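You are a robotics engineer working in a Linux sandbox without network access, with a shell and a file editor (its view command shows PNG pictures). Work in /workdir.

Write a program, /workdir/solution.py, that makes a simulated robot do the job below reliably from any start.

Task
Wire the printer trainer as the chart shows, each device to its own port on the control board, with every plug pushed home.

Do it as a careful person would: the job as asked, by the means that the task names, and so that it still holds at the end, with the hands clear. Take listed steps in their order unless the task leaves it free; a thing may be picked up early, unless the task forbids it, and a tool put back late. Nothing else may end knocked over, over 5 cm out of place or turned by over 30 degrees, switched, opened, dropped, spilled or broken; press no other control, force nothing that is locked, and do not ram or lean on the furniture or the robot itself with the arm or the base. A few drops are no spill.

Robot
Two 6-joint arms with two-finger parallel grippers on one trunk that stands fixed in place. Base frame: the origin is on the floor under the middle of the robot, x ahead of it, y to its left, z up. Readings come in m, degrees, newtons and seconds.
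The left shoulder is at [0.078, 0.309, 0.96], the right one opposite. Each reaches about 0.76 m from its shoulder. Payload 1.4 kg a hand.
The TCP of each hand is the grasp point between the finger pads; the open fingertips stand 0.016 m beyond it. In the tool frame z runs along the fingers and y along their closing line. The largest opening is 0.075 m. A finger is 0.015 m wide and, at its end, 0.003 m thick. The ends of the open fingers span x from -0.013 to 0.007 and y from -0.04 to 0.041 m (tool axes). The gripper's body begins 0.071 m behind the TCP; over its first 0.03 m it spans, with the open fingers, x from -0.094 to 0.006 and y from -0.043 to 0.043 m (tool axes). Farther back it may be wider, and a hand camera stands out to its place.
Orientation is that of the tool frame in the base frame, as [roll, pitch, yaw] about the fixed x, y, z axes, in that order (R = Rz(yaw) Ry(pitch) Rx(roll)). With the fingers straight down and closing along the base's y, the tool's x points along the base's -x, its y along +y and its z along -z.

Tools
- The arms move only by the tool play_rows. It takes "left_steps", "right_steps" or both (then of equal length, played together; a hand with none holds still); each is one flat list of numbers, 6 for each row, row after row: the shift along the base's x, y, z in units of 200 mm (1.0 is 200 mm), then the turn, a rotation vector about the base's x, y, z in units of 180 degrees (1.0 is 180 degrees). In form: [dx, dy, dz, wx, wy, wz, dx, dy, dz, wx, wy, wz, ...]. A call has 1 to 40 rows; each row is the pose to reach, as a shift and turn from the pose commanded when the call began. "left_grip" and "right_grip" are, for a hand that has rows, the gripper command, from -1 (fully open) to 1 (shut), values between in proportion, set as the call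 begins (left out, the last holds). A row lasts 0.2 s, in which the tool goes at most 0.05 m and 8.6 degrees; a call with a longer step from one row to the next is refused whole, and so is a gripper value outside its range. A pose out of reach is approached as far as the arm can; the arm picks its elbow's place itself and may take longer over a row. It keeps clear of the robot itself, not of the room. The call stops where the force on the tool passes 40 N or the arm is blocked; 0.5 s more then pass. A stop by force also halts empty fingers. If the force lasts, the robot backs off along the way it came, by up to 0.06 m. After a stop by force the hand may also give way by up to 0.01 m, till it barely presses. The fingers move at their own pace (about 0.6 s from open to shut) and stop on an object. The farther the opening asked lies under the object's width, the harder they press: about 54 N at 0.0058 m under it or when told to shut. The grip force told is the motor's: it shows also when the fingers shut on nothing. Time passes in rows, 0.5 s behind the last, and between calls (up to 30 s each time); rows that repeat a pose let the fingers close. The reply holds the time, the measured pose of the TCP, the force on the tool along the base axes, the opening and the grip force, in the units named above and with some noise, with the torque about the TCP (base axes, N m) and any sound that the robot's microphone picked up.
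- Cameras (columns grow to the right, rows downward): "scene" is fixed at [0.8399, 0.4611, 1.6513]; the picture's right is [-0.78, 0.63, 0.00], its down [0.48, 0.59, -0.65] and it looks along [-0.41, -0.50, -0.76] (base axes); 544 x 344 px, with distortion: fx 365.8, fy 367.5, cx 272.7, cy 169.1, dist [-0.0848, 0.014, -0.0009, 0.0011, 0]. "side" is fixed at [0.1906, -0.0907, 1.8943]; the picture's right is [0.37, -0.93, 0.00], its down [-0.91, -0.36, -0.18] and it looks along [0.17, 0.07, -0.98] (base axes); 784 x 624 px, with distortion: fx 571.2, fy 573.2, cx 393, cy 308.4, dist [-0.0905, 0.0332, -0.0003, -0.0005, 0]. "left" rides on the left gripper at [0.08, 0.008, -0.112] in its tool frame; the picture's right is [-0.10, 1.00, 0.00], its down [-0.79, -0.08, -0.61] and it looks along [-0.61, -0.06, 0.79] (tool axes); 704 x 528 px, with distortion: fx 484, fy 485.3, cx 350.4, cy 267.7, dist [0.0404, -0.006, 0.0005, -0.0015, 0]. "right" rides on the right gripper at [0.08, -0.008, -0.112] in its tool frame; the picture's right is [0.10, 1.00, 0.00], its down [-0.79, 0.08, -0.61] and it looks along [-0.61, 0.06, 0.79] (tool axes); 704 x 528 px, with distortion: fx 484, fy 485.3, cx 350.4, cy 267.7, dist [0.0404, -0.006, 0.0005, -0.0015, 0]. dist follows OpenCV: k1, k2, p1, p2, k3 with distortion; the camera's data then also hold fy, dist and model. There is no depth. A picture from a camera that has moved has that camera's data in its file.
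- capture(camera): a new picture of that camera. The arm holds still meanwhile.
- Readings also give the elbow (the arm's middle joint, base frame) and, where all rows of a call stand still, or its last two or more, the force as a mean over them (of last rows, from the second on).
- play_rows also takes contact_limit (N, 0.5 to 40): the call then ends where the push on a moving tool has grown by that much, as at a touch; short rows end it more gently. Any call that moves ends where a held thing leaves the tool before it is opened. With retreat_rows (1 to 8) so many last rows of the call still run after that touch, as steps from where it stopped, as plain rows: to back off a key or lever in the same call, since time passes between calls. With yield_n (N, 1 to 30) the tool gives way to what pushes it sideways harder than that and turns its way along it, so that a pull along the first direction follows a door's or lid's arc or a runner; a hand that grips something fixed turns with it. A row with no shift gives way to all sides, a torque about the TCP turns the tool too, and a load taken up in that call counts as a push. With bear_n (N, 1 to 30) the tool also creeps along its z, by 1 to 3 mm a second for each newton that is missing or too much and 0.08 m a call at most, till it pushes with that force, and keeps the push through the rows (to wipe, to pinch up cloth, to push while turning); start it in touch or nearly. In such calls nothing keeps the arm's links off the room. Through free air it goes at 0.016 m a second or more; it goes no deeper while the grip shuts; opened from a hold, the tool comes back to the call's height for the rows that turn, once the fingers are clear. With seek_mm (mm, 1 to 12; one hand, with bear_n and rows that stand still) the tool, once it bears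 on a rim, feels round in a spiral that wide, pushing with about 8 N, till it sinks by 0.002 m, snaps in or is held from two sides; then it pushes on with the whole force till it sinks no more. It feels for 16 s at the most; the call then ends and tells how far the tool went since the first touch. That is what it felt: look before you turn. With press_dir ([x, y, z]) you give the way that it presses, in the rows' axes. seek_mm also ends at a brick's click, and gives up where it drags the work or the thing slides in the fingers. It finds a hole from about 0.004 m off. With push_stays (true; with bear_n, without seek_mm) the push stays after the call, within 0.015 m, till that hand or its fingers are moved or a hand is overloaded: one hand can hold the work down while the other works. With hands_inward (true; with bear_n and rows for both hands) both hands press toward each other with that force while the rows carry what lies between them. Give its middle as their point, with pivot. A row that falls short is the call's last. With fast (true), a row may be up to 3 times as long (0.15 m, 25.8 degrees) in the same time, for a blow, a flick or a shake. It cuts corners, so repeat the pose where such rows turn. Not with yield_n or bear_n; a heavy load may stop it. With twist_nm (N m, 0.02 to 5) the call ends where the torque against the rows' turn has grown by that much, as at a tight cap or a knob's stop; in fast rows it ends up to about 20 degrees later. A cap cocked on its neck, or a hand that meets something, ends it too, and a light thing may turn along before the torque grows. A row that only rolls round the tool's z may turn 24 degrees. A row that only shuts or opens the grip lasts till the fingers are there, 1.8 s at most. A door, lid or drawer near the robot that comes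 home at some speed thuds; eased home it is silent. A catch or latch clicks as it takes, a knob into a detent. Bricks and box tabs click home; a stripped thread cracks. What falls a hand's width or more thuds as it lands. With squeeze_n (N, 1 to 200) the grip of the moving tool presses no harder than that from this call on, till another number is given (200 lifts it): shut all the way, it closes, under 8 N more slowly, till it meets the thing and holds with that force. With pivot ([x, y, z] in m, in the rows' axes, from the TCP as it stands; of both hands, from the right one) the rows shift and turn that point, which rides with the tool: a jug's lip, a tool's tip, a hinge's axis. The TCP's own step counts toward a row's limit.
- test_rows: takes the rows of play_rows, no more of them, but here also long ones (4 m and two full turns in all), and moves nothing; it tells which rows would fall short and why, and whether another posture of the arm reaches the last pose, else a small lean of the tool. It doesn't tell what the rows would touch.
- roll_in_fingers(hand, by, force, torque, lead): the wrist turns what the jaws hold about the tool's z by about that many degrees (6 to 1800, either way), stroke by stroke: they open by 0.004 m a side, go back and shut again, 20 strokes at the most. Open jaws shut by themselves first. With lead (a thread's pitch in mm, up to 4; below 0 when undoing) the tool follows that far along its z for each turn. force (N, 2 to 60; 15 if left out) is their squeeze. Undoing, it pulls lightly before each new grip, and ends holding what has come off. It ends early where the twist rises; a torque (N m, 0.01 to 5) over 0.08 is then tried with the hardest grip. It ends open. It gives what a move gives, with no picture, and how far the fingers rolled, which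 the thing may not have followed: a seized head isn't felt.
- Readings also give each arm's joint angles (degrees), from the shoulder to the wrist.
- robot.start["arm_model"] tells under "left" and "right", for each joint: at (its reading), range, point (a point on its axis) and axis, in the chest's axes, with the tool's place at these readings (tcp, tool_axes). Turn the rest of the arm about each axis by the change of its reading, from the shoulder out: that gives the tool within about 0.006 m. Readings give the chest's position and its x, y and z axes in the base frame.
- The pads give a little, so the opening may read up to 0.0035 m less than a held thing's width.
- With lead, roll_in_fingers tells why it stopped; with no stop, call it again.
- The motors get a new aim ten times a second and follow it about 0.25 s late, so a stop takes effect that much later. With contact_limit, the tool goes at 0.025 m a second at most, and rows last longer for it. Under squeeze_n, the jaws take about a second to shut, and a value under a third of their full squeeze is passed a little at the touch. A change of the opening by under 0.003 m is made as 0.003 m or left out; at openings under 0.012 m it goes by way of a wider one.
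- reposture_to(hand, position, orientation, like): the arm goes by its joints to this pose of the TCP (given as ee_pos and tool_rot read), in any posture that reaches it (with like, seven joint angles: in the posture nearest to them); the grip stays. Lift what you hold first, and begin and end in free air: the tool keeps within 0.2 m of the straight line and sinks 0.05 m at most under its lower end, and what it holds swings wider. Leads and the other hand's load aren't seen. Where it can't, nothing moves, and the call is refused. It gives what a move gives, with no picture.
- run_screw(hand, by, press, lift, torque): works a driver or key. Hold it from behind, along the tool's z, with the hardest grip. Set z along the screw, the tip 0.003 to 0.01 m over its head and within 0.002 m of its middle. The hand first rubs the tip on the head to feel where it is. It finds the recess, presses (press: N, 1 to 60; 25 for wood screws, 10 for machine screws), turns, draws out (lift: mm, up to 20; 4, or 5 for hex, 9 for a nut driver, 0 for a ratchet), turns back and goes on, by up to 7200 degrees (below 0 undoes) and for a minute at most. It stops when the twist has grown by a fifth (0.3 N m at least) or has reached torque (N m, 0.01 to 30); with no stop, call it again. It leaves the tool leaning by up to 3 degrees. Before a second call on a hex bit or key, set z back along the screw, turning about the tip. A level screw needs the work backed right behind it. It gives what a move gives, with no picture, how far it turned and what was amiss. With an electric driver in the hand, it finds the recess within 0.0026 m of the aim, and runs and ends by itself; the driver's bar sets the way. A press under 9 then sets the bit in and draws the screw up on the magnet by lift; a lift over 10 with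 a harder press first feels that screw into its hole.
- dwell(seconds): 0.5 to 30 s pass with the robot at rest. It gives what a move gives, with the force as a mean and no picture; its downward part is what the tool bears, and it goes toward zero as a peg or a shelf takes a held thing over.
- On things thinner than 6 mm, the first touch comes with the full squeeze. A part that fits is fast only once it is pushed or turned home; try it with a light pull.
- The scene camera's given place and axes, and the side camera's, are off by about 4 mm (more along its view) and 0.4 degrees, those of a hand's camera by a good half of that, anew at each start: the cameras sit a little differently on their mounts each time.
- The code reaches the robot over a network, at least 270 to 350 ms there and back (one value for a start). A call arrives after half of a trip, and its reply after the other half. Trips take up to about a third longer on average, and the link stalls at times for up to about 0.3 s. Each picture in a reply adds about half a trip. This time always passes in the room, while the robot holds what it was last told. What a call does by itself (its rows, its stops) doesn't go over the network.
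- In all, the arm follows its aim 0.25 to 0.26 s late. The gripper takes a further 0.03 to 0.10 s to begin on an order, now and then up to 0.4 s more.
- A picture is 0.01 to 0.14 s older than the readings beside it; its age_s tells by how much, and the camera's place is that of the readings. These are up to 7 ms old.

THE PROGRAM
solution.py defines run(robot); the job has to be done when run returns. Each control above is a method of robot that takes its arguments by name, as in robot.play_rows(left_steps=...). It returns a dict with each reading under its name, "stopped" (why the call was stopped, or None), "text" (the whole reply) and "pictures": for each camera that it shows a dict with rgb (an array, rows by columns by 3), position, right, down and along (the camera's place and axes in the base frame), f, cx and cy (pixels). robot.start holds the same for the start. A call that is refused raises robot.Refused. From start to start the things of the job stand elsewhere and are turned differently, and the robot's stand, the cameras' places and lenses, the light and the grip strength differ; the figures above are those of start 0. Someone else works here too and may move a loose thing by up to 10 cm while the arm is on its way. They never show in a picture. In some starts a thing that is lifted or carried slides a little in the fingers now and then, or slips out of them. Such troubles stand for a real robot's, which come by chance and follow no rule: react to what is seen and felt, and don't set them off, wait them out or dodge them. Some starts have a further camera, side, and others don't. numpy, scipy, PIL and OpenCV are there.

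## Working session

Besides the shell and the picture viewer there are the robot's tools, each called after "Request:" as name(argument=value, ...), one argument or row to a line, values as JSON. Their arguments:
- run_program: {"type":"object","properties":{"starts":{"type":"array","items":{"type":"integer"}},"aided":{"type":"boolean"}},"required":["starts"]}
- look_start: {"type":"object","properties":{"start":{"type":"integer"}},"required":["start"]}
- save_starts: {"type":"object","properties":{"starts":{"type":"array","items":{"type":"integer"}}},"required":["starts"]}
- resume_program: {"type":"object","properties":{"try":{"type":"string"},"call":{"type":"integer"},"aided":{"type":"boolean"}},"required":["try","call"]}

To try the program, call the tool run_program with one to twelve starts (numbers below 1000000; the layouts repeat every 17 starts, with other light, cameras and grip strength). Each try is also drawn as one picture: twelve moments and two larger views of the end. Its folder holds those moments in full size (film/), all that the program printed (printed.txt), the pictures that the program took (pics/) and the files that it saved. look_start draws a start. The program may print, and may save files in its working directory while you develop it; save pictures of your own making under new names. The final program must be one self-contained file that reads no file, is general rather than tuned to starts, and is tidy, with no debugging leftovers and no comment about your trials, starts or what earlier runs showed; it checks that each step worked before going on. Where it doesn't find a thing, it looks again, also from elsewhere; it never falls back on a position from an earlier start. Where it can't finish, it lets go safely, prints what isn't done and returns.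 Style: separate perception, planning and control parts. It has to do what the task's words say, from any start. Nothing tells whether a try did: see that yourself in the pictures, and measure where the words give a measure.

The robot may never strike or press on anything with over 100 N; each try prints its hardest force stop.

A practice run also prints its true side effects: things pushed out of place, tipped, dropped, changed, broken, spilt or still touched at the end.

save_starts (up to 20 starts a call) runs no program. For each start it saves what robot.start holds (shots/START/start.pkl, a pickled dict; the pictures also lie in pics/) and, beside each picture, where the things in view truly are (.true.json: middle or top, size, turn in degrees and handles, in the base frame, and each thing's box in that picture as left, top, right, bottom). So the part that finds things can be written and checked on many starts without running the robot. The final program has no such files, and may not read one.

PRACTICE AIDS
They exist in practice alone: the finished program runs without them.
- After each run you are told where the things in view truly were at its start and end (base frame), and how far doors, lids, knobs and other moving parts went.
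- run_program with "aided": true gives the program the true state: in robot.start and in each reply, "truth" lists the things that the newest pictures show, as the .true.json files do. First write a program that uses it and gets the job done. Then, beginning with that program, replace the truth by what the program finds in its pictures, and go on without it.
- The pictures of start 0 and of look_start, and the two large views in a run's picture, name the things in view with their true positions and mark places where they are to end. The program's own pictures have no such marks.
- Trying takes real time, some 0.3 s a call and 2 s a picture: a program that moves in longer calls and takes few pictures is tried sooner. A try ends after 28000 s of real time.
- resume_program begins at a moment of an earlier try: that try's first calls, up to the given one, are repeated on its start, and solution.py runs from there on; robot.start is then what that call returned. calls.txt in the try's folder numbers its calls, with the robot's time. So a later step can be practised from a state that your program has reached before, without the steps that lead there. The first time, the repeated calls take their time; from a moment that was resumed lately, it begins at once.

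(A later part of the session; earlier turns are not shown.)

```bash
cd /workdir; cat src/d_cables.py; cat src/f_control.py
```

```text
# ---------------------------------------------------------------------------------------- cables

class Trail:
    """The likely courses of a cable from a plug's tail, followed step by step through the pictures."""
    STEP = 8 * MM

    def __init__(self, frame, colour, sights, relief, length, width=300):
        generator = np.random.default_rng(0)
        self.points, self.ways = [plug_tail(frame)[None]], [-frame[None, :3, 2]]
        self.scores, self.parents = [np.zeros(1)], [np.zeros(1, int)]
        for _ in range(round(length / self.STEP)):
            parents = np.resize(np.arange(len(self.points[-1])), 14 * width)
            bends = generator.normal(0, 0.22, (len(parents), 3))
            before = self.ways[-1][parents]
            ways = unit(before + np.cross(bends, before))
            both = self.points[-1][parents, None] + ways[:, None] * [[self.STEP / 2], [self.STEP]]
            votes = np.array([sight.read(sight.layer(colour, 2.0), sight.local(both))[..., 0].mean(1) for sight in sights])
            height = relief.clearance(both[:, 1])
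            scores = (self.scores[-1][parents] + (0.25 * votes + 0.5 * np.minimum(votes, 0)).sum(0)
                      - 3 * (1 - (ways * before).sum(1)) - ramp(height, 0, -6 * MM) - 0.04 * ramp(height, 4 * MM, 10 * MM))
            order = np.argsort(-scores)
            cells = np.c_[np.round(both[order, 1] / (3 * MM)), np.round(ways[order] * 2)] @ 512.0 ** np.arange(6)
            kept = order[np.sort(np.unique(cells, return_index=True)[1])[:width]]
            for history, new in zip((self.points, self.ways, self.scores, self.parents), (both[:, 1], ways, scores, parents)):
                history.append(new[kept])

    def course(self, step=-1, index=0):
        points = []
        for i in range(step % len(self.points), -1, -1):
            points.append(self.points[i][index])
            index = self.parents[i][index]
        return np.array(points[::-1])

    def joined(self, other):
        """The best course of a lead's length that runs from this plug to the other: its score and points."""
        best, course, count = -np.inf, None, round(CABLE_LENGTH / self.STEP)
        for i in range(2, len(self.points), 3):
            for j in range(max(count - i - 3, 0), min(count - i + 4, len(other.points))):
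                apart = cdist(self.points[i], other.points[j], 'sqeuclidean') / (5 * MM) ** 2
                scores = (self.scores[i][:, None] + other.scores[j] - apart - 4 * (1 + self.ways[i] @ other.ways[j].T)
                          - 0.5 * (i + j - count) ** 2)
                if scores.max() > best:
                    a, b = np.unravel_index(scores.argmax(), scores.shape)
                    best, course = scores.max(), np.r_[self.course(i, a), other.course(j, b)[-2::-1]]
        return best, course


def crowding(sights, points):
    """How surely a cable or plug is at each point (0 to 1): all the pictures that show the point must agree."""
    worst, count = np.ones(points.shape[:-1]), np.zeros(points.shape[:-1])
    for sight in sights:
        pixels = sight.view.project(points)
        shown = sample(sight.view.clear, pixels) > 0.5
        worst = np.minimum(worst, np.where(shown, sample(sight.clutter(), pixels), 1))
        count += shown
    return worst * np.minimum(count, 2) ** 2 / 4


def abreast(plug, other):
    """Whether two plugs lie side by side on the table, as the ends of an untouched lead do."""
    apart = other.middle() - plug.middle()
    return (20 * MM < norm(apart) < 60 * MM and abs(apart @ plug.frame[:3, 2]) < 20 * MM
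            and plug.frame[:3, 2] @ other.frame[:3, 2] > 0.85 and max(plug.middle()[2], other.middle()[2]) < 14 * MM)


def mate_odds(socket, plugs, before, sights, relief):
    """Log odds of each loose plug being the other end of the lead in the socket.

    It should lie near, have moved since before, and have a cable that runs to the socket and to no other plug.
    """
    root = Trail(seated(socket), socket.colour, sights, relief, 0.25)
    trails = [Trail(plug.frame, plug.colour, sights, relief, 0.25) for plug in plugs]
    odds = []
    for plug, trail in zip(plugs, trails):
        link = root.joined(trail)[0]
        rival = max([trail.joined(other)[0] for other in trails if other is not trail], default=0)
        paired = max(ramp(rival, 0, 12), any(abreast(plug, other) for other in plugs))
        moved = min([norm(plug.solid().mean(0) - other.solid().mean(0)) for other in before], default=1)
        span = norm(plug.middle() - socket.mouth)
        plug.why = (max(link, -99), paired, moved * 1e3, span * 1e3)
        odds.append(8 * ramp(link, -8, 8) - 5 * paired + 6 * ramp(moved, 4 * MM, 20 * MM) - 2 * ramp(span, 0.16, 0.26) - 3)
    return np.array(odds)


# ======================================================================================= CONTROL

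STIFFNESS = np.array([80, 80, 80, 10, 10, 10.0])  # N m / rad
GEAR_SAG = np.array([0.05, 0.05, 0.03, 0.45, 0.45, 0.45]) * DEG  # per N m; the readings do not show it
FRICTION_LAG = np.array([0.35, 1.55, 0.9, 0.75, 0.95, 0.87]) * DEG
WRIST_LEVER, WRIST_RATE = 0.22, 190.0  # m from the fingertips; N / m there
FULL_OPENING = 75 * MM


class Arm:
    """One arm, moved along joint paths with its friction and softness allowed for."""

    def __init__(self, robot, hand):
        self.robot, self.hand = robot, hand
        self.kinematics = Kinematics(robot.start, hand)
        self.heard = ''
        self.read(robot.start)
        self.command, self.adrift = self.q.copy(), True  # adrift: the robot's own command may differ from it
        self.lag = np.array([-FRICTION_LAG, FRICTION_LAG])
        self.blank = View(robot.start['pictures'][hand])
        self.mount = inv(self.kinematics.forward(self.q)) @ self.blank.pose
        self.blank.mask_hand(self.mount, LOOKING_GAP)
        self.calibration = None
        self.whites = []
        self.correction = np.zeros(6)

    def read(self, reply):
        turn = Rotation.from_euler('xyz', reply[self.hand + '_tool_rot'], degrees=True).as_matrix()
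        joints = self.kinematics.posture(reply[self.hand + '_joint angles'])
        solved = self.kinematics.inverse(pose(reply[self.hand + '_ee_pos'], turn))
        self.q = (joints + solved) / 2 if abs(solved - joints).max() < 0.3 * DEG else joints
        self.gap = reply[self.hand + '_finger_gap']
        self.force = np.array(reply[self.hand + '_ft_force'])
        self.heard += str(reply.get('heard', ''))

    def driven(self):
        return np.clip((self.command - self.q) / (0.6 * FRICTION_LAG), -1, 1)

    def sagged(self):
        """The joints' readings less what the gears give under the hand's push."""
        lead = self.command - self.q
        return self.q - GEAR_SAG * STIFFNESS * (lead - np.clip(lead, *self.lag))

    def tool(self):
        return nudged(self.calibration.tool(self.sagged(), self.driven()), self.correction)

    def posture(self, tool):
        q = self.calibration.posture(nudged(tool, -self.correction), margin=0)
        if np.isnan(q).any():
            raise Setback('a pose is out of reach')
        return q

    def capture(self):
        reply = self.robot.capture(camera=self.hand)
        self.heard += str(reply.get('heard', ''))
        view = View(reply['pictures'][self.hand])
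        self.q = self.kinematics.inverse(view.pose @ inv(self.mount))
        return view

    def look(self, scene, hold=None):
        """Takes a picture, learns from it where the hand truly is, and gives its evidence."""
        view, mount = self.capture(), self.calibration.mount()
        view.mask_hand(mount, self.gap)
        clear = view.clear
        if hold is not None:
            view.clear = clear & ~view.outline([Plug(hold.colour, hold.frame()).solid()], mount, 10)
        view.registered = self.calibration.update(view, self.sagged(), self.driven(), TrainerEdges(scene.sockets))
        view.clear, view.tool = clear, view.pose @ inv(self.calibration.mount())
        self.correction = offset(view.tool, self.calibration.tool(self.sagged(), self.driven()))
        white = plate_white(view) if view.registered else None
        if white is not None:
            self.whites.append(white)
        return Evidence(view, np.median(self.whites, 0) if self.whites else np.percentile(view.rgb, 95, (0, 1)), scene)

    def play(self, commands, opening=None, hold=0, **options):
        """Sends joint commands as rows."""
        low, high = self.kinematics.limits
        rows = [self.command]
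        for goal in np.clip(np.reshape(commands, (-1, 6)), low + 0.3 * DEG, high - 0.3 * DEG):
            step = offset(*self.kinematics.forward(np.array([goal, rows[-1]])))
            count = 1 + int(max(norm(step[:3]) / 0.046, norm(step[3:]) / 0.14, abs(goal - rows[-1]).max() / 0.2))
            rows += list(np.linspace(rows[-1], goal, count + 1)[1:])
        rows = np.array(rows[1:] + rows[-1:] * hold)
        if opening is not None:
            options[self.hand + '_grip'] = float(np.clip(1 - 2 * opening / FULL_OPENING, -1, 1))
        for part in np.array_split(rows, (len(rows) - 1) // 40 + 1):
            steps = offset(self.kinematics.forward(part), self.kinematics.forward(self.command))
            options[self.hand + '_steps'] = (steps / np.repeat([0.2, np.pi], 3)).ravel().tolist()
            reply = self.robot.play_rows(**options)
            self.read(reply)
            self.command = part[-1]
            if reply['stopped'] or any('out of reach' in key for key in reply):
                self.command, self.adrift = self.q.copy(), True
                raise Setback(f'the {self.hand} arm was stopped')

    def with_lag(self, path):
        """Commands that lead each joint by its friction, and the way each joint ends up moving."""
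        commands, at, way = [], self.q, np.zeros(6)
        for q in path:
            moves = abs(q - at) > 0.12 * DEG
            way, at = np.where(moves, np.sign(q - at), way), np.where(moves, q, at)
            commands.append(at + np.where(way > 0, self.lag[1], self.lag[0]) * abs(way))
        return np.array(commands), way

    def follow(self, path, hold=2, **options):
        """Moves along joint postures through free air, and notes the lag that each joint showed."""
        start = self.q
        commands, way = self.with_lag(path)
        self.play(commands, hold=hold, **options)
        lag = self.command - self.q
        if hold and abs(lag).max() > 7 * DEG:
            self.command, self.adrift = self.q.copy(), True
            self.restate()
            raise Setback(f'the {self.hand} arm is held back')
        if self.adrift:
            return self.restate()
        for j in np.flatnonzero((hold > 0) & (way != 0) & (abs(self.q - start) > 0.4 * DEG)):
            self.lag[int(way[j] > 0), j] = way[j] * np.clip(way[j] * lag[j], 0.4 * FRICTION_LAG[j], 1.8 * FRICTION_LAG[j])

    def restate(self):
        """Gives the robot the command as a pose, where rows only ever tell changes."""
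        tool = self.kinematics.forward(self.command)
        try:
            self.read(self.robot.reposture_to(
                hand=self.hand, position=tool[:3, 3].tolist(), like=self.kinematics.readings(self.command).tolist(),
                orientation=Rotation.from_matrix(tool[:3, :3]).as_euler('xyz', degrees=True).tolist()))
            self.adrift = False
        except self.robot.Refused:
            pass  # it is tried again after the next move

    def travel(self, relief, goal, height, **options):
        """Moves over everything to a posture or a tool pose; friction alone can stop a move, so it tries twice."""
        self.correction = np.zeros(6)
        goal, room = goal if goal.ndim == 1 else self.posture(goal), Room(self.calibration, relief)
        with suppress(Setback):
            return self.follow(plan_path(room, self.q, goal, height, self.gap), **options)
        self.follow(plan_path(room, self.q, goal, height, self.gap), **options)

    def line(self, goal, step=8 * MM, **options):
        """Moves the tool straight to a pose, by this much a row."""
        start = self.tool()
        change = offset(goal, start)
        count = 1 + int(max(norm(change[:3]) / step, norm(change[3:]) / (6 * step)))
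        self.follow(self.posture(nudged(start, np.outer(np.arange(1, count + 1) / count, change))), **options)

    def rise(self, by, step=8 * MM, **options):
        """Lifts the hand straight up, however it has to tilt for that."""
        count = 1 + int(by / step)
        start = (self.kinematics.forward(self.q) @ pose(PINCH))[:3, 3]
        places = start + np.outer(np.arange(1, count + 1) / count, by * UP)
        self.follow(bent(self.kinematics, np.tile(self.q, (count, 1)), places), **options)

    def relax(self):
        """Takes the lead out of the command, so that no joint creeps on."""
        self.play(self.q + 0.3 * np.clip(self.command - self.q, -FRICTION_LAG, FRICTION_LAG))

    def landing(self, point, place):
        """Turns of the shoulder and the two wrist joints that bring a point of the tool to a place."""
        q = self.q.copy()
        for _ in range(3):
            at = carry(nudged(self.calibration.tool(q, self.driven()), self.correction), [point])[0]
            q[[1, 3, 4]] += np.linalg.solve(self.kinematics.jacobian(q, point)[:3, [1, 3, 4]], place - at)
        return q - self.q

    def line_up(self, point, place, tolerance, tries):
        """Trims the wrist until a dip of the shoulder alone lands a point of the tool on a place.

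        The big joints stick and jump by millimetres; the wrist's short levers make finer steps.
        """
        for _ in range(tries):
            change = self.landing(point, place) * [0, 0, 0, 1, 1, 0]
            change *= abs(change) * WRIST_LEVER > tolerance
            if not change.any():
                break
            way, goal = np.sign(change), self.q + change
            lead = np.where(way > 0, self.lag[1], self.lag[0]) * abs(way)
            rest = np.where(way != 0, goal + 0.4 * lead, self.command)
            self.play([np.where(way != 0, goal + lead, rest)] * 4 + [rest])
            for j in np.flatnonzero(way):
                self.lag[int(way[j] > 0), j] += 0.6 * np.clip(goal[j] - self.q[j], -0.3 * DEG, 0.3 * DEG)

    def lower(self, point, place, tolerance, tries, beyond=0.0):
        """Brings a point of the tool exactly down on a place a few millimetres below it."""
        self.line_up(point, place, tolerance, tries)
        dip = self.landing(point, place)[1] + beyond
        if dip > 0:
            command = self.command.copy()
            command[1] = self.q[1] + dip + self.lag[1, 1]
            self.play(np.linspace(self.command, command, 4)[1:], hold=2)

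    def leads(self, q, point, forces):
        """How far the command must lead postures for a point of the tool to push with these forces."""
        forces = np.asarray(forces) @ self.calibration.place()[:3, :3].T
        return (forces[..., None, :] @ self.kinematics.jacobian(q, point)[..., :3, :])[..., 0, :] * (1 / STIFFNESS + GEAR_SAG)

    def shove(self, tools, point, forces):
        """Moves through tool poses while a point of the tool pushes with a force, or one for each."""
        postures, sag = self.posture(tools), self.q - self.sagged()
        self.play(self.with_lag(postures + sag)[0] - sag + self.leads(postures, point, forces), hold=2)

    def sink(self, by):
        """Aims straight down by this much; tells whether something bore the hand well short of that."""
        tools = shifted(np.tile(self.tool(), (6, 1, 1)), np.outer(np.arange(1, 7) / 6, -by * UP))
        self.shove(tools, PINCH, 0 * UP)
        return self.tool()[2, 3] - tools[-1, 2, 3] > 6 * MM

    def unload(self):
        """Stops pushing."""
        with suppress(Setback):
            self.play(self.q)

    def jaws(self, opening, squeeze=200, hold=3):
        self.play([], opening=opening, hold=hold, squeeze_n=squeeze)

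    def press(self, q, point, forces):
        """Makes a point of the tool push with one force after the other, from where it was at posture q."""
        self.play(q + self.leads(q, point, forces) + np.eye(6)[1] * self.lag[1, 1], hold=1)

    def hears(self, sound):
        """Whether the sound has been heard since it was last asked for."""
        heard, self.heard = sound in self.heard, self.heard.replace(sound, '')
        return heard
```

```bash
cd /workdir; cat src/e_planning.py
```

```text
# ====================================================================================== PLANNING
# ---------------------------------------------------------------------------------------- free room

PARTITION = -0.56  # the hands keep left of this y
HAND_BULK = np.r_[grid(np.linspace(-94, 6, 6), np.linspace(-43, 43, 5), [-71]), grid([-94, 6], [-43, 0, 43], [-101]),
                  grid([64, 96], [-22, 0, 22], [-96, -128]), grid([-100, -44, 12], [-55, 0, 55], [-140, -210])] * MM
FINGERTIPS, FINGER_SHANKS = np.array([16, 9, 2]) * MM, np.array([-6, -14, -26, -40, -55]) * MM
LOOKING_GAP = 13 * MM  # hides little of a picture and cannot pinch a cable


def finger_points(gap, heights, count):
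    """Points on both faces of both fingers, at these values of the tool's z."""
    thick, back = (np.interp(-heights, -FINGER[:, 0], FINGER[:, k]) for k in (1, 2))
    return np.concatenate([np.c_[FINGER_EDGE + part * (back - FINGER_EDGE), side * (gap / 2 + face * thick), heights]
                           for part, side, face in grid(np.linspace(0, 1, count), [-1, 1], [0, 1])])


class Room:
    """Where one arm can go."""

    def __init__(self, calibration, relief):
        self.calibration, self.relief = calibration, relief

    def clearance(self, tools, gap):
        """How far the hand could sink from these poses."""
        bulk = carry(tools, HAND_BULK)
        heights = [self.relief.clearance(carry(tools, finger_points(gap, FINGERTIPS, 4)), 2 * MM).min(-1),
                   self.relief.clearance(carry(tools, finger_points(gap, FINGER_SHANKS, 6)), 4 * MM).min(-1) - 2 * MM,
                   self.relief.clearance(bulk, 12 * MM).min(-1) - 10 * MM]
        return np.where(bulk[..., 1].min(-1) > PARTITION, np.min(heights, 0), -1)

    def arm_clear(self, q):
        joints = carry(inv(self.calibration.place()), self.calibration.kinematics.skeleton(q)[..., 1:, :])
        return ((joints[..., 1] > PARTITION + 0.04) & (self.relief.clearance(joints, 0.05) > 0.05)).all(-1)

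    def strain(self, tools):
        """Cost of tool poses: it grows toward the joints' limits, and is infinite out of reach."""
        q = self.calibration.posture(tools)
        reached, q = ~np.isnan(q[..., 0]), np.nan_to_num(q)
        low, high = self.calibration.kinematics.limits
        spare = np.minimum(np.minimum(q - low, high - q).min(-1), (q[..., 2] - 20 * DEG) / 2)
        return np.where(reached & self.arm_clear(q), 1.5 * ramp(spare, 16 * DEG, 3 * DEG) ** 2, np.inf)

    def hidden(self, tools, points):
        """Whether something stands between the hand's camera and each point."""
        ways = unit((tools @ self.calibration.mount())[:, :3, 3] - points)
        line = points[:, None] + ways[:, None] * np.arange(24, 80, 5)[:, None] * MM
        return self.relief.clearance(line, 4 * MM).min(1) < 0


# ---------------------------------------------------------------------------------------- paths

def bent(kinematics, q, places):
    """Postures near q with the pinch at these places; the tool tilts only where a joint has no more travel."""
    low, high = kinematics.limits + [[2 * DEG], [-2 * DEG]]
    low[2] = 20 * DEG
    goal, weights = pose(places, kinematics.forward(q)[:, :3, :3]), np.repeat([1, 0.04], 3)
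    for _ in range(12):
        miss = offset(goal, kinematics.forward(q) @ pose(PINCH)) * weights
        slope, free = kinematics.jacobian(q, PINCH) * weights[:, None], np.ones(q.shape, bool)
        for _ in range(2):
            moving = np.swapaxes(slope, 1, 2) * free[..., None]
            step = np.linalg.solve(moving @ np.swapaxes(moving, 1, 2) + 1e-5 * np.eye(6), moving @ miss[..., None])[..., 0]
            free &= ~((q <= low) & (step < 0) | (q >= high) & (step > 0))
        q = np.clip(q + step / np.maximum(abs(step).max(1, keepdims=True) / 0.25, 1), low, high)
    return q


def plan_path(room, start, goal, height, gap):
    """Postures that lead straight up to a height, across, and straight down to the goal."""
    kinematics, trainer = room.calibration.kinematics, room.calibration.place()
    ends = (kinematics.forward(np.array([start, goal])) @ pose(PINCH))[:, :3, 3]
    middle = carry(inv(trainer), ends).mean(0)
    options = []
    for extra, detour in ((0, 0), (0, 0.08), (0.04, 0.04), (0.04, 0.16), (0.1, 0.1), (0.1, 0.24)):
        tops = np.maximum(ends, [-9, -9, TABLE_HEIGHT + height + extra])
        places, progress = [], []
        for end, top, part in zip(ends, tops, (0, 1)):
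            count = int(np.ceil((top - end)[2] / 0.022))
            places.append(np.linspace(end, top, count + 1)[1:])
            progress.append(np.full(count, part))
        count = 1 + int(max(norm(tops[1] - tops[0]) / 0.036, abs(goal - start).max() / 0.11))
        parts = np.arange(1, count + 1) / count
        aside = trainer[:3, :3] @ unit(([-0.3, 0, 0] - middle) * [1, 1, 0]) * detour
        across = tops[0] + np.outer(parts, tops[1] - tops[0]) + np.outer(np.sin(parts * np.pi), aside)
        places = np.r_[places[0], across, places[1][-2::-1]]
        progress = np.r_[progress[0], parts, progress[1][1:]]
        path = bent(kinematics, start + np.outer(progress, goal - start), places)
        crossing = path[(progress > 0) & (progress < 1)]
        free = (room.clearance(room.calibration.tool(crossing), gap) * room.arm_clear(crossing)).min() if count > 1 else 1
        options.append((free, path))
        if free > 0.03:
            break
    free, path = max(options, key=lambda option: option[0])
    if free <= 0:
        raise Setback('there is no clear way for the hand')
    return np.r_[path[abs(path - goal).max(1) > 0.3 * DEG], [goal]]


# ---------------------------------------------------------------------------------------- views

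VIEWPOINTS = grid(np.arange(-0.2, 0.21, 0.05), np.arange(-0.45, 0.46, 0.05), [0.14, 0.19],
                  np.arange(-120, 121, 30) * DEG, np.array([-35, -12, 8, 28]) * DEG)


def plan_view(room, blank, spots, earlier, posture, facing=UP):
    """The posture whose picture tells most of the spots that the earlier ones have not; also its worth.

    blank is a view of this arm's camera, with the fingers masked; the spots are best seen from where they are facing.
    """
    tools = pose(VIEWPOINTS[:, :3], hand_turn(*VIEWPOINTS[:, 3:].T))
    tools = tools[norm(VIEWPOINTS[:, :2] - np.median(spots[:, :2], 0), axis=1) < 0.4]
    tools = tools[room.strain(tools) < 1]
    tools = tools[room.clearance(tools, LOOKING_GAP) > 0.045]
    if not len(tools):
        return None, 0.0
    cameras = tools @ room.calibration.mount()
    middle = cv2.erode(blank.clear.astype(np.uint8), np.ones((41, 41), np.uint8)).astype(np.float32)
    toward = cameras[:, None, :3, 3] - spots
    ways = unit(toward)
    worth = sample(middle, blank.pixels(carry(inv(cameras), spots))) * (0.25 / norm(toward, axis=-1)) ** 1.3
    worth *= ramp(ways @ facing, 0.2, 0.8)
    for reach in (15 * MM, 35 * MM):
        worth *= np.where(room.relief.clearance(spots + reach * ways) > 0, 1, 0.3)
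    for sight in earlier:
        angle = np.arccos(np.clip((ways * unit(sight.eye - spots)).sum(-1), -1, 1))
        worth *= np.where(sight.shows(spots), 0.8 * ramp(angle, 3 * DEG, 45 * DEG), 1)
    landmarks = np.array([socket.mouth for pair in make_connections() for socket in pair] + list(corners(*PLATE)[1::2]))
    shown = sample(middle, blank.pixels(carry(inv(cameras), landmarks))).sum(1)
    postures = room.calibration.posture(tools)
    worth = worth.mean(1) * (0.6 + 0.4 * ramp(shown, 0, 4)) * np.exp(-0.08 * abs(postures - posture).max(1))
    return postures[worth.argmax()], worth.max()


def draw_spots(places, weights, count=100):
    """Places drawn evenly by their weights."""
    total = np.cumsum(weights)
    return places[np.searchsorted(total, (np.arange(count) + 0.5) / count * total[-1])]


# ---------------------------------------------------------------------------------------- seats

SEATING_ANGLES, STEEPEST_SEATING = np.array([14, 22, 30]) * DEG, 35 * DEG


def pinched(colour, angle, sideways):
    """A hold as it is aimed for."""
    return Hold(colour, PINCH + 4.5 * MM * about(1, angle)[:, 2], angle, sideways)


class Entry:
    """How a held plug goes into its seat corner first, which finds the hole from millimetres away."""

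    def __init__(self, hold, seat):
        upright = shifted(seat @ inv(hold.frame()), NOSE_LENGTH * UP)
        ahead = unit(upright[:3, 0] * [1, 1, 0]) * (-1 if hold.angle > 5 * DEG else 1)
        aside = np.cross(UP, ahead)
        ways = np.array([ahead, aside * np.sign(aside @ [-1, -0.1, 0])])
        halves = abs(ways @ seat[:3, :3]) @ nose_box(hold.colour)[1]
        corner = pose(seat[:3, 3] + halves @ ways)
        tilts = np.outer(np.linspace(1, 0, 7), np.arcsin(0.9 * MM / halves) @ np.cross(UP, ways))
        self.tools = corner @ pose(turn=rotation(tilts)) @ inv(corner) @ upright  # as it is stood up on the corner
        self.corner = (inv(upright) @ corner)[:3, 3]  # in the tool frame
        self.way = ways.sum(0)  # from the hole's middle to that corner
        self.landing = shifted(self.tools[0], -np.minimum(halves + 0.3 * MM, 4.5 * MM) @ ways)


def plan_seat(room, hold, sockets, start, shunned=()):
    """The best way to push a held plug into one of the sockets: (cost, socket, the plug's pose there)."""
    options = list(itertools.product(sockets, (np.pi / 2, -np.pi / 2)))
    seats = np.array([seated(*option) for option in options])
    tools = seats @ inv(hold.frame())
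    landings = np.array([Entry(hold, seat).landing for seat in seats])
    costs = room.strain(tools) + room.strain(shifted(landings, 0.025 * UP)) + 12 * norm(seats[:, :3, 3] - start, axis=1)
    costs += np.where(np.minimum(*room.clearance(np.array([tools, landings]), hold.width())) > 0, 0, np.inf)
    costs += 0.8 * room.hidden(landings, seats[:, :3, 3])
    costs += [0.7 * sum(np.allclose(seat, other) for other in shunned) for seat in seats]
    return costs.min(), options[costs.argmin()][0], seats[costs.argmin()]


def plan_sweep(room, hold, seat, count):
    """Two tool poses between which the held plug's nose brushes over a mouth; the way differs with the count."""
    upright = shifted(seat @ inv(hold.frame()), (NOSE_LENGTH + 1.5 * MM) * UP)
    ways = level(np.roll([0, 90, 180, 270, 45, 225, 135, 315], -count) * DEG)
    ends = shifted(np.broadcast_to(upright, (2, 8, 4, 4)), np.array([-ways, ways]) * 17 * MM)
    usable = (np.isfinite(room.strain(ends)) & (room.clearance(ends, hold.width()) > 0)).all(0)
    return ends[:, usable.argmax()] if usable.any() else None


def plan_tipping(room, hold, sockets, start):
    """To which angle a held plug had best be tipped: (cost of seating it then, socket, angle)."""
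    plans = [plan_seat(room, hold.turned(angle), sockets, start) for angle in SEATING_ANGLES]
    costs = np.array([plan[0] for plan in plans]) + [0.3, 0, 0.5]
    best = costs.argmin()
    return costs[best] + np.minimum(costs - min(costs[best], 99), 1.5).mean(), plans[best][1], SEATING_ANGLES[best]


# ---------------------------------------------------------------------------------------- pivots

TETHER = 0.235  # how far a plug may be taken from the socket that holds its lead's other end


def plug_outline(colour):
    """Points along the long edges of a plug's nose and the front of its body."""
    return np.concatenate([grid(*box.T[:2], heights * MM) for box, heights in
                           ((nose_box(colour), np.arange(0, 9)), (body_box(colour), np.arange(-10, 1)))])


@dataclass
class Wall:
    """A spot on an upright edge of the plate or the board; fields may hold many."""
    foot: np.ndarray
    normal: np.ndarray
    height: np.ndarray
    heading: np.ndarray  # of the hand that pushes a plug against it

    def __getitem__(self, index):
        return Wall(self.foot[index], self.normal[index], self.height[index], self.heading[index])

    def cornered(self, hold, angle, lean):
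        """Tool poses with the held plug, swivelled to an angle, touching both this wall and the floor."""
        turn = hand_turn(self.heading, lean)
        frame = pose(turn=turn) @ hold.frame(np.multiply.outer(angle - hold.angle, [0, 0, 0, 1]))
        points = carry(frame, plug_outline(hold.colour))
        place = -carry(frame, [[0, 0, NOSE_LENGTH]])[..., 0, :] * [1, 1, 0] - points[..., 2].min(-1)[..., None] * UP
        points = points + place[..., None, :]
        depth = np.where(points[..., 2] < self.height[..., None], (points * self.normal[..., None, :]).sum(-1), 9).min(-1)
        way = level(self.heading)
        return pose(self.foot + place - way * (depth / (way * self.normal).sum(-1))[..., None], turn)


def tipping_stages(hold, angle):
    """The plug's angle and the hand's lean (rows) as a plug is first stood up and the hand then raised over it."""
    last = 24 * DEG - angle
    first = min(-np.clip(hold.angle - 42 * DEG, 0, 35 * DEG), last)
    return np.array([[hold.angle, first], [min(28 * DEG - first, hold.angle), first], [angle, last]])


def make_walls():
    rows = []
    for box in (PLATE, BOARD):
        (near, right, floor), (far, left, top) = box
        xs, ys = np.arange(near + 15 * MM, far - 14 * MM, 15 * MM), np.arange(right + 15 * MM, left - 14 * MM, 15 * MM)
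        rows += [grid(x, y, [floor], [way], [top - floor], np.arange(-30, 31, 15) * DEG)
                 for x, y, way in ((xs, [left], np.pi / 2), (xs, [right], -np.pi / 2), ([far], ys, 0))]
    rows = np.vstack(rows)
    return Wall(rows[:, :3], level(rows[:, 3]), rows[:, 4], rows[:, 3] + rows[:, 5])


WALLS = make_walls()


def plan_pivot(room, hold, angle, start, socket, anchor, crowding, bias):
    """The best spot for tipping a held plug to an angle on its way to a socket: (cost, wall)."""
    ways = level(WALLS.heading)
    first, _, last = (WALLS.cornered(hold, *stage) for stage in tipping_stages(hold, angle))
    first, last = shifted(first, ways * 6 * MM + 2 * MM * UP), shifted(last, ways * -3 * MM + 1 * MM * UP)
    costs = room.strain(first) + room.strain(last) + bias(first) + 12 * (1 - (ways * WALLS.normal).sum(1))
    costs += 8 * norm(WALLS.foot - start, axis=1) + 2 * norm(WALLS.foot - socket.mouth, axis=1) + 0.5 * (WALLS.foot[:, 2] > 0)
    if anchor is not None:
        span = norm((WALLS.foot + ways * 25 * MM - anchor.mouth)[:, :2], axis=1)
        costs += np.where(span < TETHER + 0.02, 2 * ramp(span, TETHER - 0.04, TETHER + 0.02), np.inf)
    usable = np.flatnonzero(np.isfinite(costs))
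    walls = WALLS[usable]
    run_up = walls.foot[:, None] + (grid(np.arange(8, 40, 6), [-8, 0, 8], [3]) * MM) @ np.swapaxes(about(2, walls.heading), 1, 2)
    tail = carry(first[usable] @ hold.frame(), corners(*body_box(hold.colour)))
    free = np.min([room.clearance(first[usable], hold.width()), room.clearance(last[usable], hold.width()),
                   room.relief.clearance(run_up[:, 3:9]).min(1), room.relief.clearance(tail, 2 * MM).min(1) + 10 * MM], 0)
    costs[usable] += np.where(free > 1 * MM, ramp(free, 3 * MM, 1 * MM) + 3 * crowding(run_up).mean(1), np.inf)
    return costs.min(), WALLS[costs.argmin()]


# ---------------------------------------------------------------------------------------- grasps

RELAYING_COST = 6.0  # of having to lay a plug down elsewhere and take it anew


@dataclass
class Grasp:
    tool: np.ndarray
    hold: Hold
    opening: float
    cost: float
    by_cable: bool


class Outlook:
    """What it will cost one arm to get a plug into one of the sockets, by how it has taken hold of it."""
    ANGLES = np.array([-10, 4, 13, 22, 32]) * DEG

    def __init__(self, room, plug, sockets, anchor):
        start = plug.middle()
        self.relaying = RELAYING_COST + 12 * min(norm(socket.mouth - start) for socket in sockets)
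        self.direct, self.pivoted = {}, {}
        for sideways in (False, True):
            seats = [plan_seat(room, pinched(plug.colour, angle, sideways), sockets, start) for angle in self.ANGLES]
            self.direct[sideways] = np.array([seat[0] for seat in seats]) + [1.5, 0.8, 0.5, 0.5, 1.0]
            hold = pinched(plug.colour, 75 * DEG, sideways)
            cost, socket, angle = plan_tipping(room, hold, sockets, start)
            more, _ = plan_pivot(room, hold, angle, start, socket, anchor, lambda points: 0 * points[..., 0], lambda tools: 0)
            self.pivoted[sideways] = cost + 0.3 + 0.7 * more

    def cost(self, angle, sideways):
        nearest = abs(angle[:, None] - self.ANGLES).argmin(1)
        direct = np.where(sideways, self.direct[True][nearest], self.direct[False][nearest])
        pivoted = np.where(sideways, self.pivoted[True], self.pivoted[False]) + 1.5 * ramp(angle, 75 * DEG, 100 * DEG)
        costs = np.select([angle < -12 * DEG, angle < 33 * DEG, angle < 100 * DEG], [np.inf, direct, pivoted], np.inf)
        return np.minimum(costs, self.relaying + ramp(abs(abs(angle) - 75 * DEG), 15 * DEG, 75 * DEG))


def hand_turns(frame):
    """Ways of holding the hand over a long thing with this pose; also their leans and rolls."""
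    flat = frame[:3, 2] if abs(frame[2, 2]) < 0.85 else frame[:3, 0]
    lattice = grid(bearing(flat) + np.arange(0, 360, 12) * DEG, np.arange(-35, 36, 10) * DEG, np.arange(-30, 31, 15) * DEG)
    return hand_turn(*lattice.T), lattice[:, 1], lattice[:, 2]


def brushing(tools, gap, course):
    """How much the hand, coming down to these poses, would push a plug's cable, above all near the plug."""
    points = (course[:, None] - np.arange(0, 0.05, 0.008)[:, None] * UP).reshape(-1, 3)
    x, y, z = np.moveaxis(carry(inv(tools), points), -1, 0)
    thick, back = (np.interp(-z, -FINGER[:, 0], FINGER[:, k]) for k in (1, 2))
    across = abs(y) - gap / 2
    inside = ((z < FINGER[0, 0]) & (x < FINGER_EDGE) & (x > back) & (across < thick + CABLE_RADIUS)
              & ((across > -CABLE_RADIUS) | (z < FINGER[-1, 0])))
    return inside.reshape(len(tools), len(course), -1).mean(2) @ np.exp(-np.arange(len(course)) * Trail.STEP / 0.1)


def plan_grasp(room, plug, course, outlook, crowding, bias, cable=None):
    """The best grasp of a plug by its body, or by the stretch of its cable with the given pose; else None.

    bias(tools) adds costs of the caller's own.
    """
    frame = plug.frame if cable is None else cable
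    turns, leans, rolls = hand_turns(frame)
    axes = np.swapaxes(turns, 1, 2) @ frame[:3, :3]
    skew, faces = np.arcsin(np.minimum(abs(axes[:, 1, 2]), 1)), abs(axes[:, 1, :2])
    angle, sideways = np.arctan2(axes[:, 0, 2], axes[:, 2, 2]), faces[:, 0] > faces[:, 1]
    # A plug that is twisted till the fingers meet it across its diagonal jams there.
    diagonal = np.arctan2(PLUG_THICKNESS, plug_width(plug.colour))
    twist = np.arctan2(faces.min(1), faces.max(1)) / np.where(sideways, np.pi / 2 - diagonal, diagonal) * (cable is None)
    if cable is None:
        middle, width, depth = plug.middle(), plug_width(plug.colour), 7.5 * MM
        tools = pose(middle, turns) @ pose(-PINCH - 4.5 * MM * about(1, angle)[..., 2])
        costs = outlook.cost(angle, sideways) + 0.5 * sideways
    else:
        width, depth = 2 * CABLE_RADIUS, 9 * MM
        tools = pose(cable[:3, 3], turns) @ pose([2 * MM, 0, -6 * MM])
        costs = outlook.relaying + 1.5 + 30 * norm(cable[:3, 3] - plug.middle()) + ramp(abs(abs(angle) - 80 * DEG), 0, 60 * DEG)
    costs = costs + (skew / (20 * DEG)) ** 2 + (twist / 0.5) ** 2 + abs(rolls) + 0.3 * abs(leans - 15 * DEG)
    usable = np.flatnonzero((skew < 27 * DEG) & (twist < 0.75))
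    costs[usable] += room.strain(tools[usable])
    usable = usable[np.isfinite(costs[usable])]
    grasps = []
    for opening, extra in ((width + 15 * MM, 0), (width + 8 * MM, 0.6)) if len(usable) else ():
        lift = np.maximum(1 * MM - np.minimum(*(room.clearance(tools[usable], gap) for gap in (opening, width + 3 * MM))), 0)
        lifted = shifted(tools[usable], lift[:, None] * UP)
        swept = np.concatenate([finger_points(gap, FINGERTIPS, 3) for gap in (opening, width + 6 * MM)])
        total = (costs[usable] + extra + np.where(lift < depth, 1.5 * ramp(lift, depth - 4 * MM, depth), np.inf)
                 + room.strain(shifted(lifted, [0, 0, 0.035])) + 4 * crowding(carry(lifted, swept)).mean(1) + bias(lifted)
                 + 0.4 * brushing(lifted, opening, course))
        best, index = total.argmin(), usable[total.argmin()]
        hold = Hold(plug.colour, carry(inv(lifted[best]), [plug.middle()])[0] * [1, 0, 1], angle[index], bool(sideways[index]))
        grasps.append(Grasp(lifted[best], hold, opening, total[best], cable is not None))
    return min((grasp for grasp in grasps if np.isfinite(grasp.cost)), key=lambda grasp: grasp.cost, default=None)


def cable_stretches(course):
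    """Poses of stretches of a cable near its plug, with z toward the plug."""
    if len(course) < 18:
        return []
    ways = unit(course[:-2] - course[2:])
    return pose(course[1:-1], plug_turn(bearing(ways), np.arcsin(-ways[:, 2])))[[1, 3, 5, 8, 11, 15]]


# ---------------------------------------------------------------------------------------- places to set a plug down

def plan_touch(room, hold, tool, anchor, crowding, bias):
    """The tool's pose, turned as it is, with the held plug's nose on a bare flat spot nearby; also the spot's height."""
    tip = carry(tool, [hold.tip()])[0]
    spots = grid(np.arange(-0.2, 0.15, 0.008), np.arange(-0.32, 0.32, 0.008), [0])
    spots[:, 2] = -room.relief.clearance(spots)
    rings = spots[:, None] + np.concatenate([level(np.arange(8) * np.pi / 4) * radius for radius in (6 * MM, 14 * MM)])
    bare = (abs(room.relief.clearance(rings)).max(1) < 1 * MM) & (~within(spots, PLATE) | (spots[:, 0] < 0))
    if anchor is not None:
        bare &= norm((spots - anchor.mouth)[:, :2], axis=1) < TETHER + 0.03
    spots, rings = spots[bare], rings[bare]
    tools = shifted(pose(spots - tip) @ tool, 1 * MM * UP)
    fingers = carry(tools, finger_points(hold.width(), FINGERTIPS, 4))[..., 2].min(1) - spots[:, 2]
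    costs = room.strain(tools) + 12 * norm(spots - tip, axis=1) + 5 * crowding(rings + 2 * MM * UP).mean(1) + bias(tools)
    costs += np.where(room.clearance(tools, hold.width()) > fingers - 1 * MM, 0, np.inf)
    if not np.isfinite(costs).any():
        raise Setback('there is no bare spot to gauge the plug on')
    return tools[costs.argmin()], spots[costs.argmin(), 2]


def plan_rest(room, hold, start, takers, sockets, anchor, crowding, bias):
    """The tool's pose for laying a held plug where one of the takers (rooms) can grasp it well; else None."""
    spots = grid(np.arange(-0.172, 0.17, 0.02), np.arange(-0.38, 0.39, 0.02), [0])
    floors = -room.relief.clearance(spots)
    flat = (-room.relief.clearance(spots, 16 * MM) < floors + 1 * MM) & (floors < BOARD[1, 2] + 1 * MM)
    spots = spots + (floors + PLUG_THICKNESS / 2 + 1 * MM)[:, None] * UP
    costs = (6 * norm(spots - start, axis=1) + 6 * np.min([norm(spots - socket.mouth, axis=1) for socket in sockets], 0)
             + 4 * crowding(spots[:, None] + grid(*[np.arange(-24, 25, 8)] * 2, [-4]) * MM).mean(1)
             + 2.5 * ramp(spots[:, 0], -0.12, -0.18) + 1.5 * ~within(spots, PLATE, 15 * MM) * within(spots, PLATE))
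    if anchor is not None:
        flat &= norm((spots - anchor.mouth)[:, :2], axis=1) < TETHER + 0.03
    index, directions = grid(np.flatnonzero(flat), np.arange(0, 360, 20) * DEG).T
    spots, costs, ways = spots[index.astype(int)], costs[index.astype(int)], level(directions)
    if anchor is None:
        loop = spots[:, None] + grid([-0.1, -0.17], [-0.045, 0.045], [0]) @ np.swapaxes(about(2, directions), 1, 2)
        costs += (3 * ~within(loop, TABLE) + 0.8 * within(loop, PLATE) + 3 * (room.relief.clearance(loop, 0.02) < -0.07)).sum(1)
    else:
        costs += 1 - (ways * unit(spots - anchor.mouth)).sum(1)
    lean = np.clip(np.sign(hold.angle) * np.pi / 2 - hold.angle, -35 * DEG, 25 * DEG)
    tools = pose(spots, hand_turn(directions + np.pi * (hold.angle > 0), lean)) @ pose(-hold.middle)
    costs += room.strain(tools) + bias(tools)
    usable = np.argsort(costs)[:min(np.isfinite(costs).sum(), 3500)]
    if not len(usable):
        return None
    tools, spots, directions = tools[usable], spots[usable], directions[usable]
    solid = Plug(hold.colour, hold.frame()).solid()
    lift = 1 * MM - np.minimum(room.clearance(tools, 28 * MM), room.relief.clearance(carry(tools, solid)).min(1))
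    costs = costs[usable] + 150 * np.maximum(lift, 0)
    grasps = pose(spots + 2 * MM * UP, hand_turn(directions + np.pi + np.array([[-20], [0], [20]]) * DEG, 5 * DEG)) @ pose(-PINCH)
    if takers:
        costs += np.min([2 * np.minimum(taker.strain(grasps) + 9 * (taker.clearance(grasps, 32 * MM) < -2 * MM), 1.5).sum(0)
                         for taker in takers], 0)
    return shifted(tools[costs.argmin()], max(lift[costs.argmin()], 0) * UP)
```

```bash
cd /workdir; sed -n 1,290p src/g_task.py
```

```text
# ========================================================================================== TASK

FREE_HEIGHT, CARRYING_HEIGHT = 0.16, 0.125
MOST_ROUNDS = 70


def bell(points, middle, width):
    """A normal density over the table."""
    return np.exp(-0.5 * (norm((points - middle)[:, :2], axis=1) / width) ** 2) / width ** 2


def wiggle(pushes, across):
    """Forces that push down while they circle."""
    return np.outer(pushes, -UP) + across * level(np.arange(len(pushes)) * np.pi / 3)


class Job:
    """Wires the trainer, one plug a round, with one arm at a time."""

    def __init__(self, robot):
        self.robot, self.scene = robot, Scene()
        self.arms = [Arm(robot, hand) for hand in ('right', 'left')]
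        self.arm = None  # the one at work
        self.hold = None  # what it holds
        self.sights = []  # the pictures of this round
        self.before = []  # the loose plugs as they lay when a lead was begun
        self.spent = []  # tool poses from which nothing came since the last plug went home
        self.phantoms = []  # places where a plug seemed to be and was not
        self.sweeps = 0

    # ------------------------------------------------------------------------------------ getting about

    def relief(self, without=None):
        return self.scene.relief([plug for plug in self.scene.loose if plug is not without])

    def room(self):
        return Room(self.arm.calibration, self.relief())

    def use(self, arm):
        if arm is not self.arm:
            self.park()
            self.arm = arm

    def park(self):
        """Draws the working arm back to its own side."""
        if self.arm is not None:
            side, room = 1 if self.arm.hand == 'left' else -1, self.room()
            postures = grid(side * np.arange(50, -21, -5), [-5], [85], [84], [90], [-20 * side]) * DEG
            free = (room.clearance(self.arm.calibration.tool(postures), FULL_OPENING) > 0) & room.arm_clear(postures)
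            self.arm.travel(room.relief, postures[free.argmax()], FREE_HEIGHT, hold=0)
            self.arm = None

    def look(self):
        return self.arm.look(self.scene, self.hold)

    def view(self, spots, earlier, arms=None, facing=UP):
        """Takes the picture that tells most of these spots."""
        relief, plans = self.relief(), []
        for arm in arms or self.arms:
            posture, worth = plan_view(Room(arm.calibration, relief), arm.blank, spots, earlier, arm.q, facing)
            plans.append((worth * (1 if arm is self.arm else 0.6), arm, posture))
        worth, arm, posture = max(plans, key=lambda plan: plan[0])
        if worth == 0:
            raise Setback('no camera can be brought to bear')
        self.use(arm)
        arm.travel(relief, posture, FREE_HEIGHT)
        if abs(arm.gap - LOOKING_GAP) > 3 * MM:
            arm.jaws(LOOKING_GAP)
        if any('pop' in other.heard for other in self.arms):
            raise Setback('a plug has come out')
        return self.look()

    def bring(self, tool):
        """Carries the held plug to a tool pose, and comes down on it from above."""
        arm = self.arm
        change = offset(tool, arm.tool())
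        if norm(change[:2]) < 35 * MM and norm(change[3:]) < 30 * DEG:
            arm.rise(max(change[2], 0) + 8 * MM, hold=0)
            arm.line(shifted(tool, (max(-change[2], 0) + 8 * MM) * UP), hold=0)
        else:
            arm.travel(self.relief(), shifted(tool, 16 * MM * UP), CARRYING_HEIGHT, hold=0)
        arm.line(tool, 5 * MM)
        arm.relax()

    def crowding(self, points):
        return crowding(self.sights, points)

    # ------------------------------------------------------------------------------------ finding things

    def locate_trainer(self):
        views = [View(picture) for picture in self.robot.start['pictures'].values()]
        for arm, inward in itertools.product(self.arms, (0.3, 0.7, 1.1)):
            if find_trainer(views) is None:
                home, side = arm.q, 1 if arm.hand == 'left' else -1
                arm.follow([np.array([-side * inward, 0, 1.3, 1.3, np.pi / 2, 0])])
                views.append(arm.capture())
                arm.follow([home])
        trainer = find_trainer(views)
        if trainer is None:
            raise Setback('the trainer was not found')
        for arm in self.arms:
            arm.calibration = Calibration(arm.kinematics, trainer, arm.mount)

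    def calibrate(self, arm):
        """Looks at the trainer from several sides, so that the arm learns where it truly is."""
        spots, sights = np.array([socket.mouth + 8 * MM * UP for socket in self.scene.sockets]), []
        while arm.calibration.pictures < 4:
            if len(sights) == 10:
                raise Setback(f'the {arm.hand} camera does not make out the trainer')
            sights.append(self.view(spots, sights, [arm]))
        return [sight for sight in sights if sight.view.registered][1:]

    def locate_chart(self):
        spots, sights = grid([0.19, 0.26], np.linspace(-0.2, 0.2, 9), [0.05]), []
        scene, known = self.scene, self.scene.chart
        for _ in range(4):
            sights.append(self.view(spots, sights, facing=-level(0.0)))
            scene.chart = find_chart(sights)
            if scene.chart is not None:
                return
            scene.chart = known

    def check_sockets(self, sights):
        """Notes which sockets hold a plug, looking again at those that the pictures leave in doubt."""
        for _ in range(6):
            empty = Scene()
            fresh = [Evidence(sight.view, sight.white, empty) for sight in sights]
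            unseen = [socket for socket in self.scene.sockets if len(showing_best(fresh, socket.mouth + 10 * MM * UP)) < 2]
            if not unseen:
                break
            sights = sights + [self.view(np.array([socket.mouth + 30 * MM * UP for socket in unseen]), sights)]
        for socket in self.scene.sockets:
            socket.quality = quality = seated_quality(socket, fresh)
            if quality is not None:
                socket.filled = quality > (0.2 if socket.filled else 0.5)

    def note_plugs(self, colour, places, relief):
        """Finds the loose plugs of a colour in this round's pictures, and forgets those that are gone."""
        open_sockets = sum(not socket.filled and socket.colour == colour for socket in self.scene.sockets)
        plugs = find_plugs(colour, self.sights, places, relief, open_sockets)
        for plug in plugs:
            plug.quality *= 0.5 ** sum(norm(plug.middle() - place) < 12 * MM for place in self.phantoms)

        def settled(old):
            return (any(norm(old.middle() - plug.middle()) < 12 * MM for plug in plugs)
                    or len(showing_best(self.sights, old.middle())) > 1 and norm(places - old.middle(), axis=1).min() < 8 * MM)

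        self.scene.loose = [old for old in self.scene.loose if old.colour != colour or not settled(old)] + plugs
        return plugs

    def first_survey(self):
        relief = self.scene.relief()
        places = resting_places(relief, np.array([-0.22, -0.42]), np.array([0.24, 0.42]), 22 * MM)
        for side in (1, -1):
            spots = grid(np.linspace(-0.17, 0.17, 12), side * np.linspace(0.22, 0.31, 4), [8 * MM])
            for _ in range(3):
                self.sights.append(self.view(spots, self.sights))
        for colour in COLOURS:
            self.note_plugs(colour, places, relief)

    def search(self, colour, sockets, anchor):
        """Looks round for plugs that may go into the sockets; with an anchor, for the other end of its lead."""
        relief, self.sights = self.scene.relief(), []
        places = resting_places(relief, *TABLE, 45 * MM)
        known = sorted((plug for plug in self.scene.loose if plug.colour == colour),
                       key=lambda plug: min(norm(plug.middle() - socket.mouth) for socket in ([anchor] if anchor else sockets)))
        known = [plug for plug in known if norm(plug.middle() - known[0].middle()) < 0.2]
        prior = 0.15 * bell(places, 0 * UP, 0.3) + sum(bell(places, plug.middle(), 0.03) / len(known) for plug in known)
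        if anchor is not None:
            prior += 1.5 * bell(places, anchor.mouth, 0.11)
            near = norm(places - anchor.mouth, axis=1) < CABLE_LENGTH + 0.04
            places, prior = places[near], prior[near]
        votes, focus = np.zeros(len(places)), None
        for count in range(1, 13):
            spots = focus.solid() + 6 * MM * UP if focus else draw_spots(places, prior * np.exp(np.clip(4 * votes, -3, 4)))
            self.sights.append(self.view(spots, self.sights))
            votes += blob_votes(self.sights[-1], colour, places)
            if count > 1:
                plugs = self.note_plugs(colour, places, relief)
                plugs = plugs if anchor is None else self.mates(anchor, plugs, relief, count)
                sure = [plug for plug in plugs if plug.quality > (1.3 if count < 8 else 0.8)
                        and len(showing_best(self.sights, plug.middle())) > 1]
                if sure:
                    return sure
                focus = plugs[0] if plugs and focus is None else None
        raise Setback(f'no loose {colour} plug was found')

    def mates(self, anchor, plugs, relief, views):
        """The plug that is the other end of the lead in the anchor socket, if it can be told yet."""
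        loose = sum(not socket.filled and socket.colour == anchor.colour for socket in self.scene.sockets)
        if loose == 1 or not plugs:
            return plugs
        odds = mate_odds(anchor, plugs, self.before, self.sights, relief)
        best, second = np.sort(np.r_[odds, -1])[:-3:-1]
        counted = sum(plug.colour == anchor.colour for plug in self.scene.loose) == loose
        return [plugs[odds.argmax()]] if best - second > 7 - 0.5 * views - 2 * counted and best > 0 else []

    # ------------------------------------------------------------------------------------ handling a plug

    def bias(self, tools):
        """Cost of trying again what has not worked."""
        return sum(1.5 * np.exp(-(norm(tools[:, :3, 3] - other[:3, 3], axis=1) / 0.025) ** 2
                                - (norm(tools[:, :3, :3] - other[:3, :3], axis=(1, 2)) / 0.6) ** 2) for other in self.spent)

    def choose_grasp(self, plugs, sockets, anchor):
        """The cheapest of the grasps that either arm could make: (arm, plug, grasp)."""
        relief = self.scene.relief()
        for colour in COLOURS:
            places = np.concatenate([resting_places(relief, plug.middle() - 0.06, plug.middle() + 0.06, 30 * MM) for plug in plugs])
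            if colour != plugs[0].colour:
                self.note_plugs(colour, places, relief)
        options = []
        for plug, arm in itertools.product(plugs, self.arms):
            course = Trail(plug.frame, plug.colour, self.sights, relief, 0.16).course()
            grasp = self.best_grasp(arm, plug, course, sockets, anchor, self.bias)
            if grasp is not None:
                options.append((grasp.cost + 0.3 * (arm is not self.arm), arm, plug, grasp))
        if not options:
            raise Setback('no hand can get at the plug')
        return min(options, key=lambda option: option[0])[1:]

    def best_grasp(self, arm, plug, course, sockets, anchor, bias):
        """A grasp by the plug's body or, failing that, by its cable's course."""
        room, rest = Room(arm.calibration, self.relief(plug)), [sight.without([plug]) for sight in self.sights]
        outlook, best = Outlook(room, plug, sockets, anchor), None
        for cable in (None, *cable_stretches(course)):
            grasp = plan_grasp(room, plug, course, outlook, lambda points: crowding(rest, points), bias, cable)
            if grasp is not None and (best is None or grasp.cost < best.cost):
                best = grasp
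            if best is not None and best.cost < outlook.relaying + 3:
                break
        return best

    def refind(self, plug, sight):
        """The plug in a picture from close by, where the hand may have pushed it by its cable."""
        seen = realign_plug(plug, sight)
        if seen.quality > 0.5:
            return seen
        relief, others = self.relief(plug), [other for other in self.scene.loose if other is not plug]
        places = resting_places(relief, plug.middle() - 0.05, plug.middle() + 0.05, 30 * MM)
        found = [other for other in find_plugs(plug.colour, [sight.without(others)], places, relief, 1)
                 if other.quality > seen.quality + 0.2]
        if not found and seen.quality < 0.2:
            self.phantoms.append(plug.middle())
            raise Setback('the plug is not where it was seen')
        return found[0] if found else seen

    def approach(self, plug, grasp, sockets, anchor):
        """Brings the open fingers just over a plug, following it if it shifts; gives the plug and its grasp."""
        arm, height = self.arm, 32 * MM
        arm.travel(self.relief(plug), shifted(grasp.tool, height * UP), FREE_HEIGHT, opening=grasp.opening)
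        for _ in range(0 if grasp.by_cable else 6):
            arm.relax()
            seen, now = self.refind(plug, self.look()), arm.tool()
            self.scene.loose[self.scene.loose.index(plug)] = seen
            plug, shift, turned = seen, seen.middle() - plug.middle(), not np.allclose(seen.frame[:3, :3], plug.frame[:3, :3])
            if turned or norm(shift) > 6 * MM:
                grasp = self.best_grasp(arm, plug, plug_tail(plug.frame)[None], sockets, anchor,
                                        lambda tools: 2 * norm(tools[:, :3, :3] - now[:3, :3], axis=(1, 2)))
                if grasp is None or norm(offset(grasp.tool, now)[3:]) > 50 * DEG:
                    raise Setback('the plug has turned away')
                height = 22 * MM
                arm.line(shifted(now, max(grasp.tool[2, 3] + height - now[2, 3], 0) * UP), hold=0, opening=grasp.opening)
            else:
                grasp.tool = shifted(grasp.tool, shift)
                if height < 10 * MM:
                    return plug, grasp
                height = 6 * MM
            arm.line(shifted(grasp.tool, height * UP), 6 * MM)
        if not grasp.by_cable:
            raise Setback('the plug keeps shifting')
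        arm.line(shifted(grasp.tool, 6 * MM * UP), 6 * MM)
        return plug, grasp

    def take(self, plug, grasp):
        """Closes the fingers on a plug or its cable, and lifts it a little."""
        arm, hold = self.arm, grasp.hold
        arm.lower(PINCH, carry(grasp.tool, [PINCH])[0], 1.3 * MM, 3)
        arm.relax()
        arm.jaws(0, 20, 6)
        widths = np.array([2 * CABLE_RADIUS] if grasp.by_cable else [plug_width(plug.colour), PLUG_THICKNESS]) - 0.45 * MM
        if abs(arm.gap - widths).min() > (2 if grasp.by_cable else 1) * MM:
            arm.jaws(grasp.opening)
            raise Setback('the fingers did not close on the plug')
        self.hold = replace(hold, sideways=abs(arm.gap - widths).argmin() == 1, gauged=True)
        self.scene.loose.remove(plug)
        arm.rise(0.035, opening=0, squeeze_n=200)
        if not grasp.by_cable:
```

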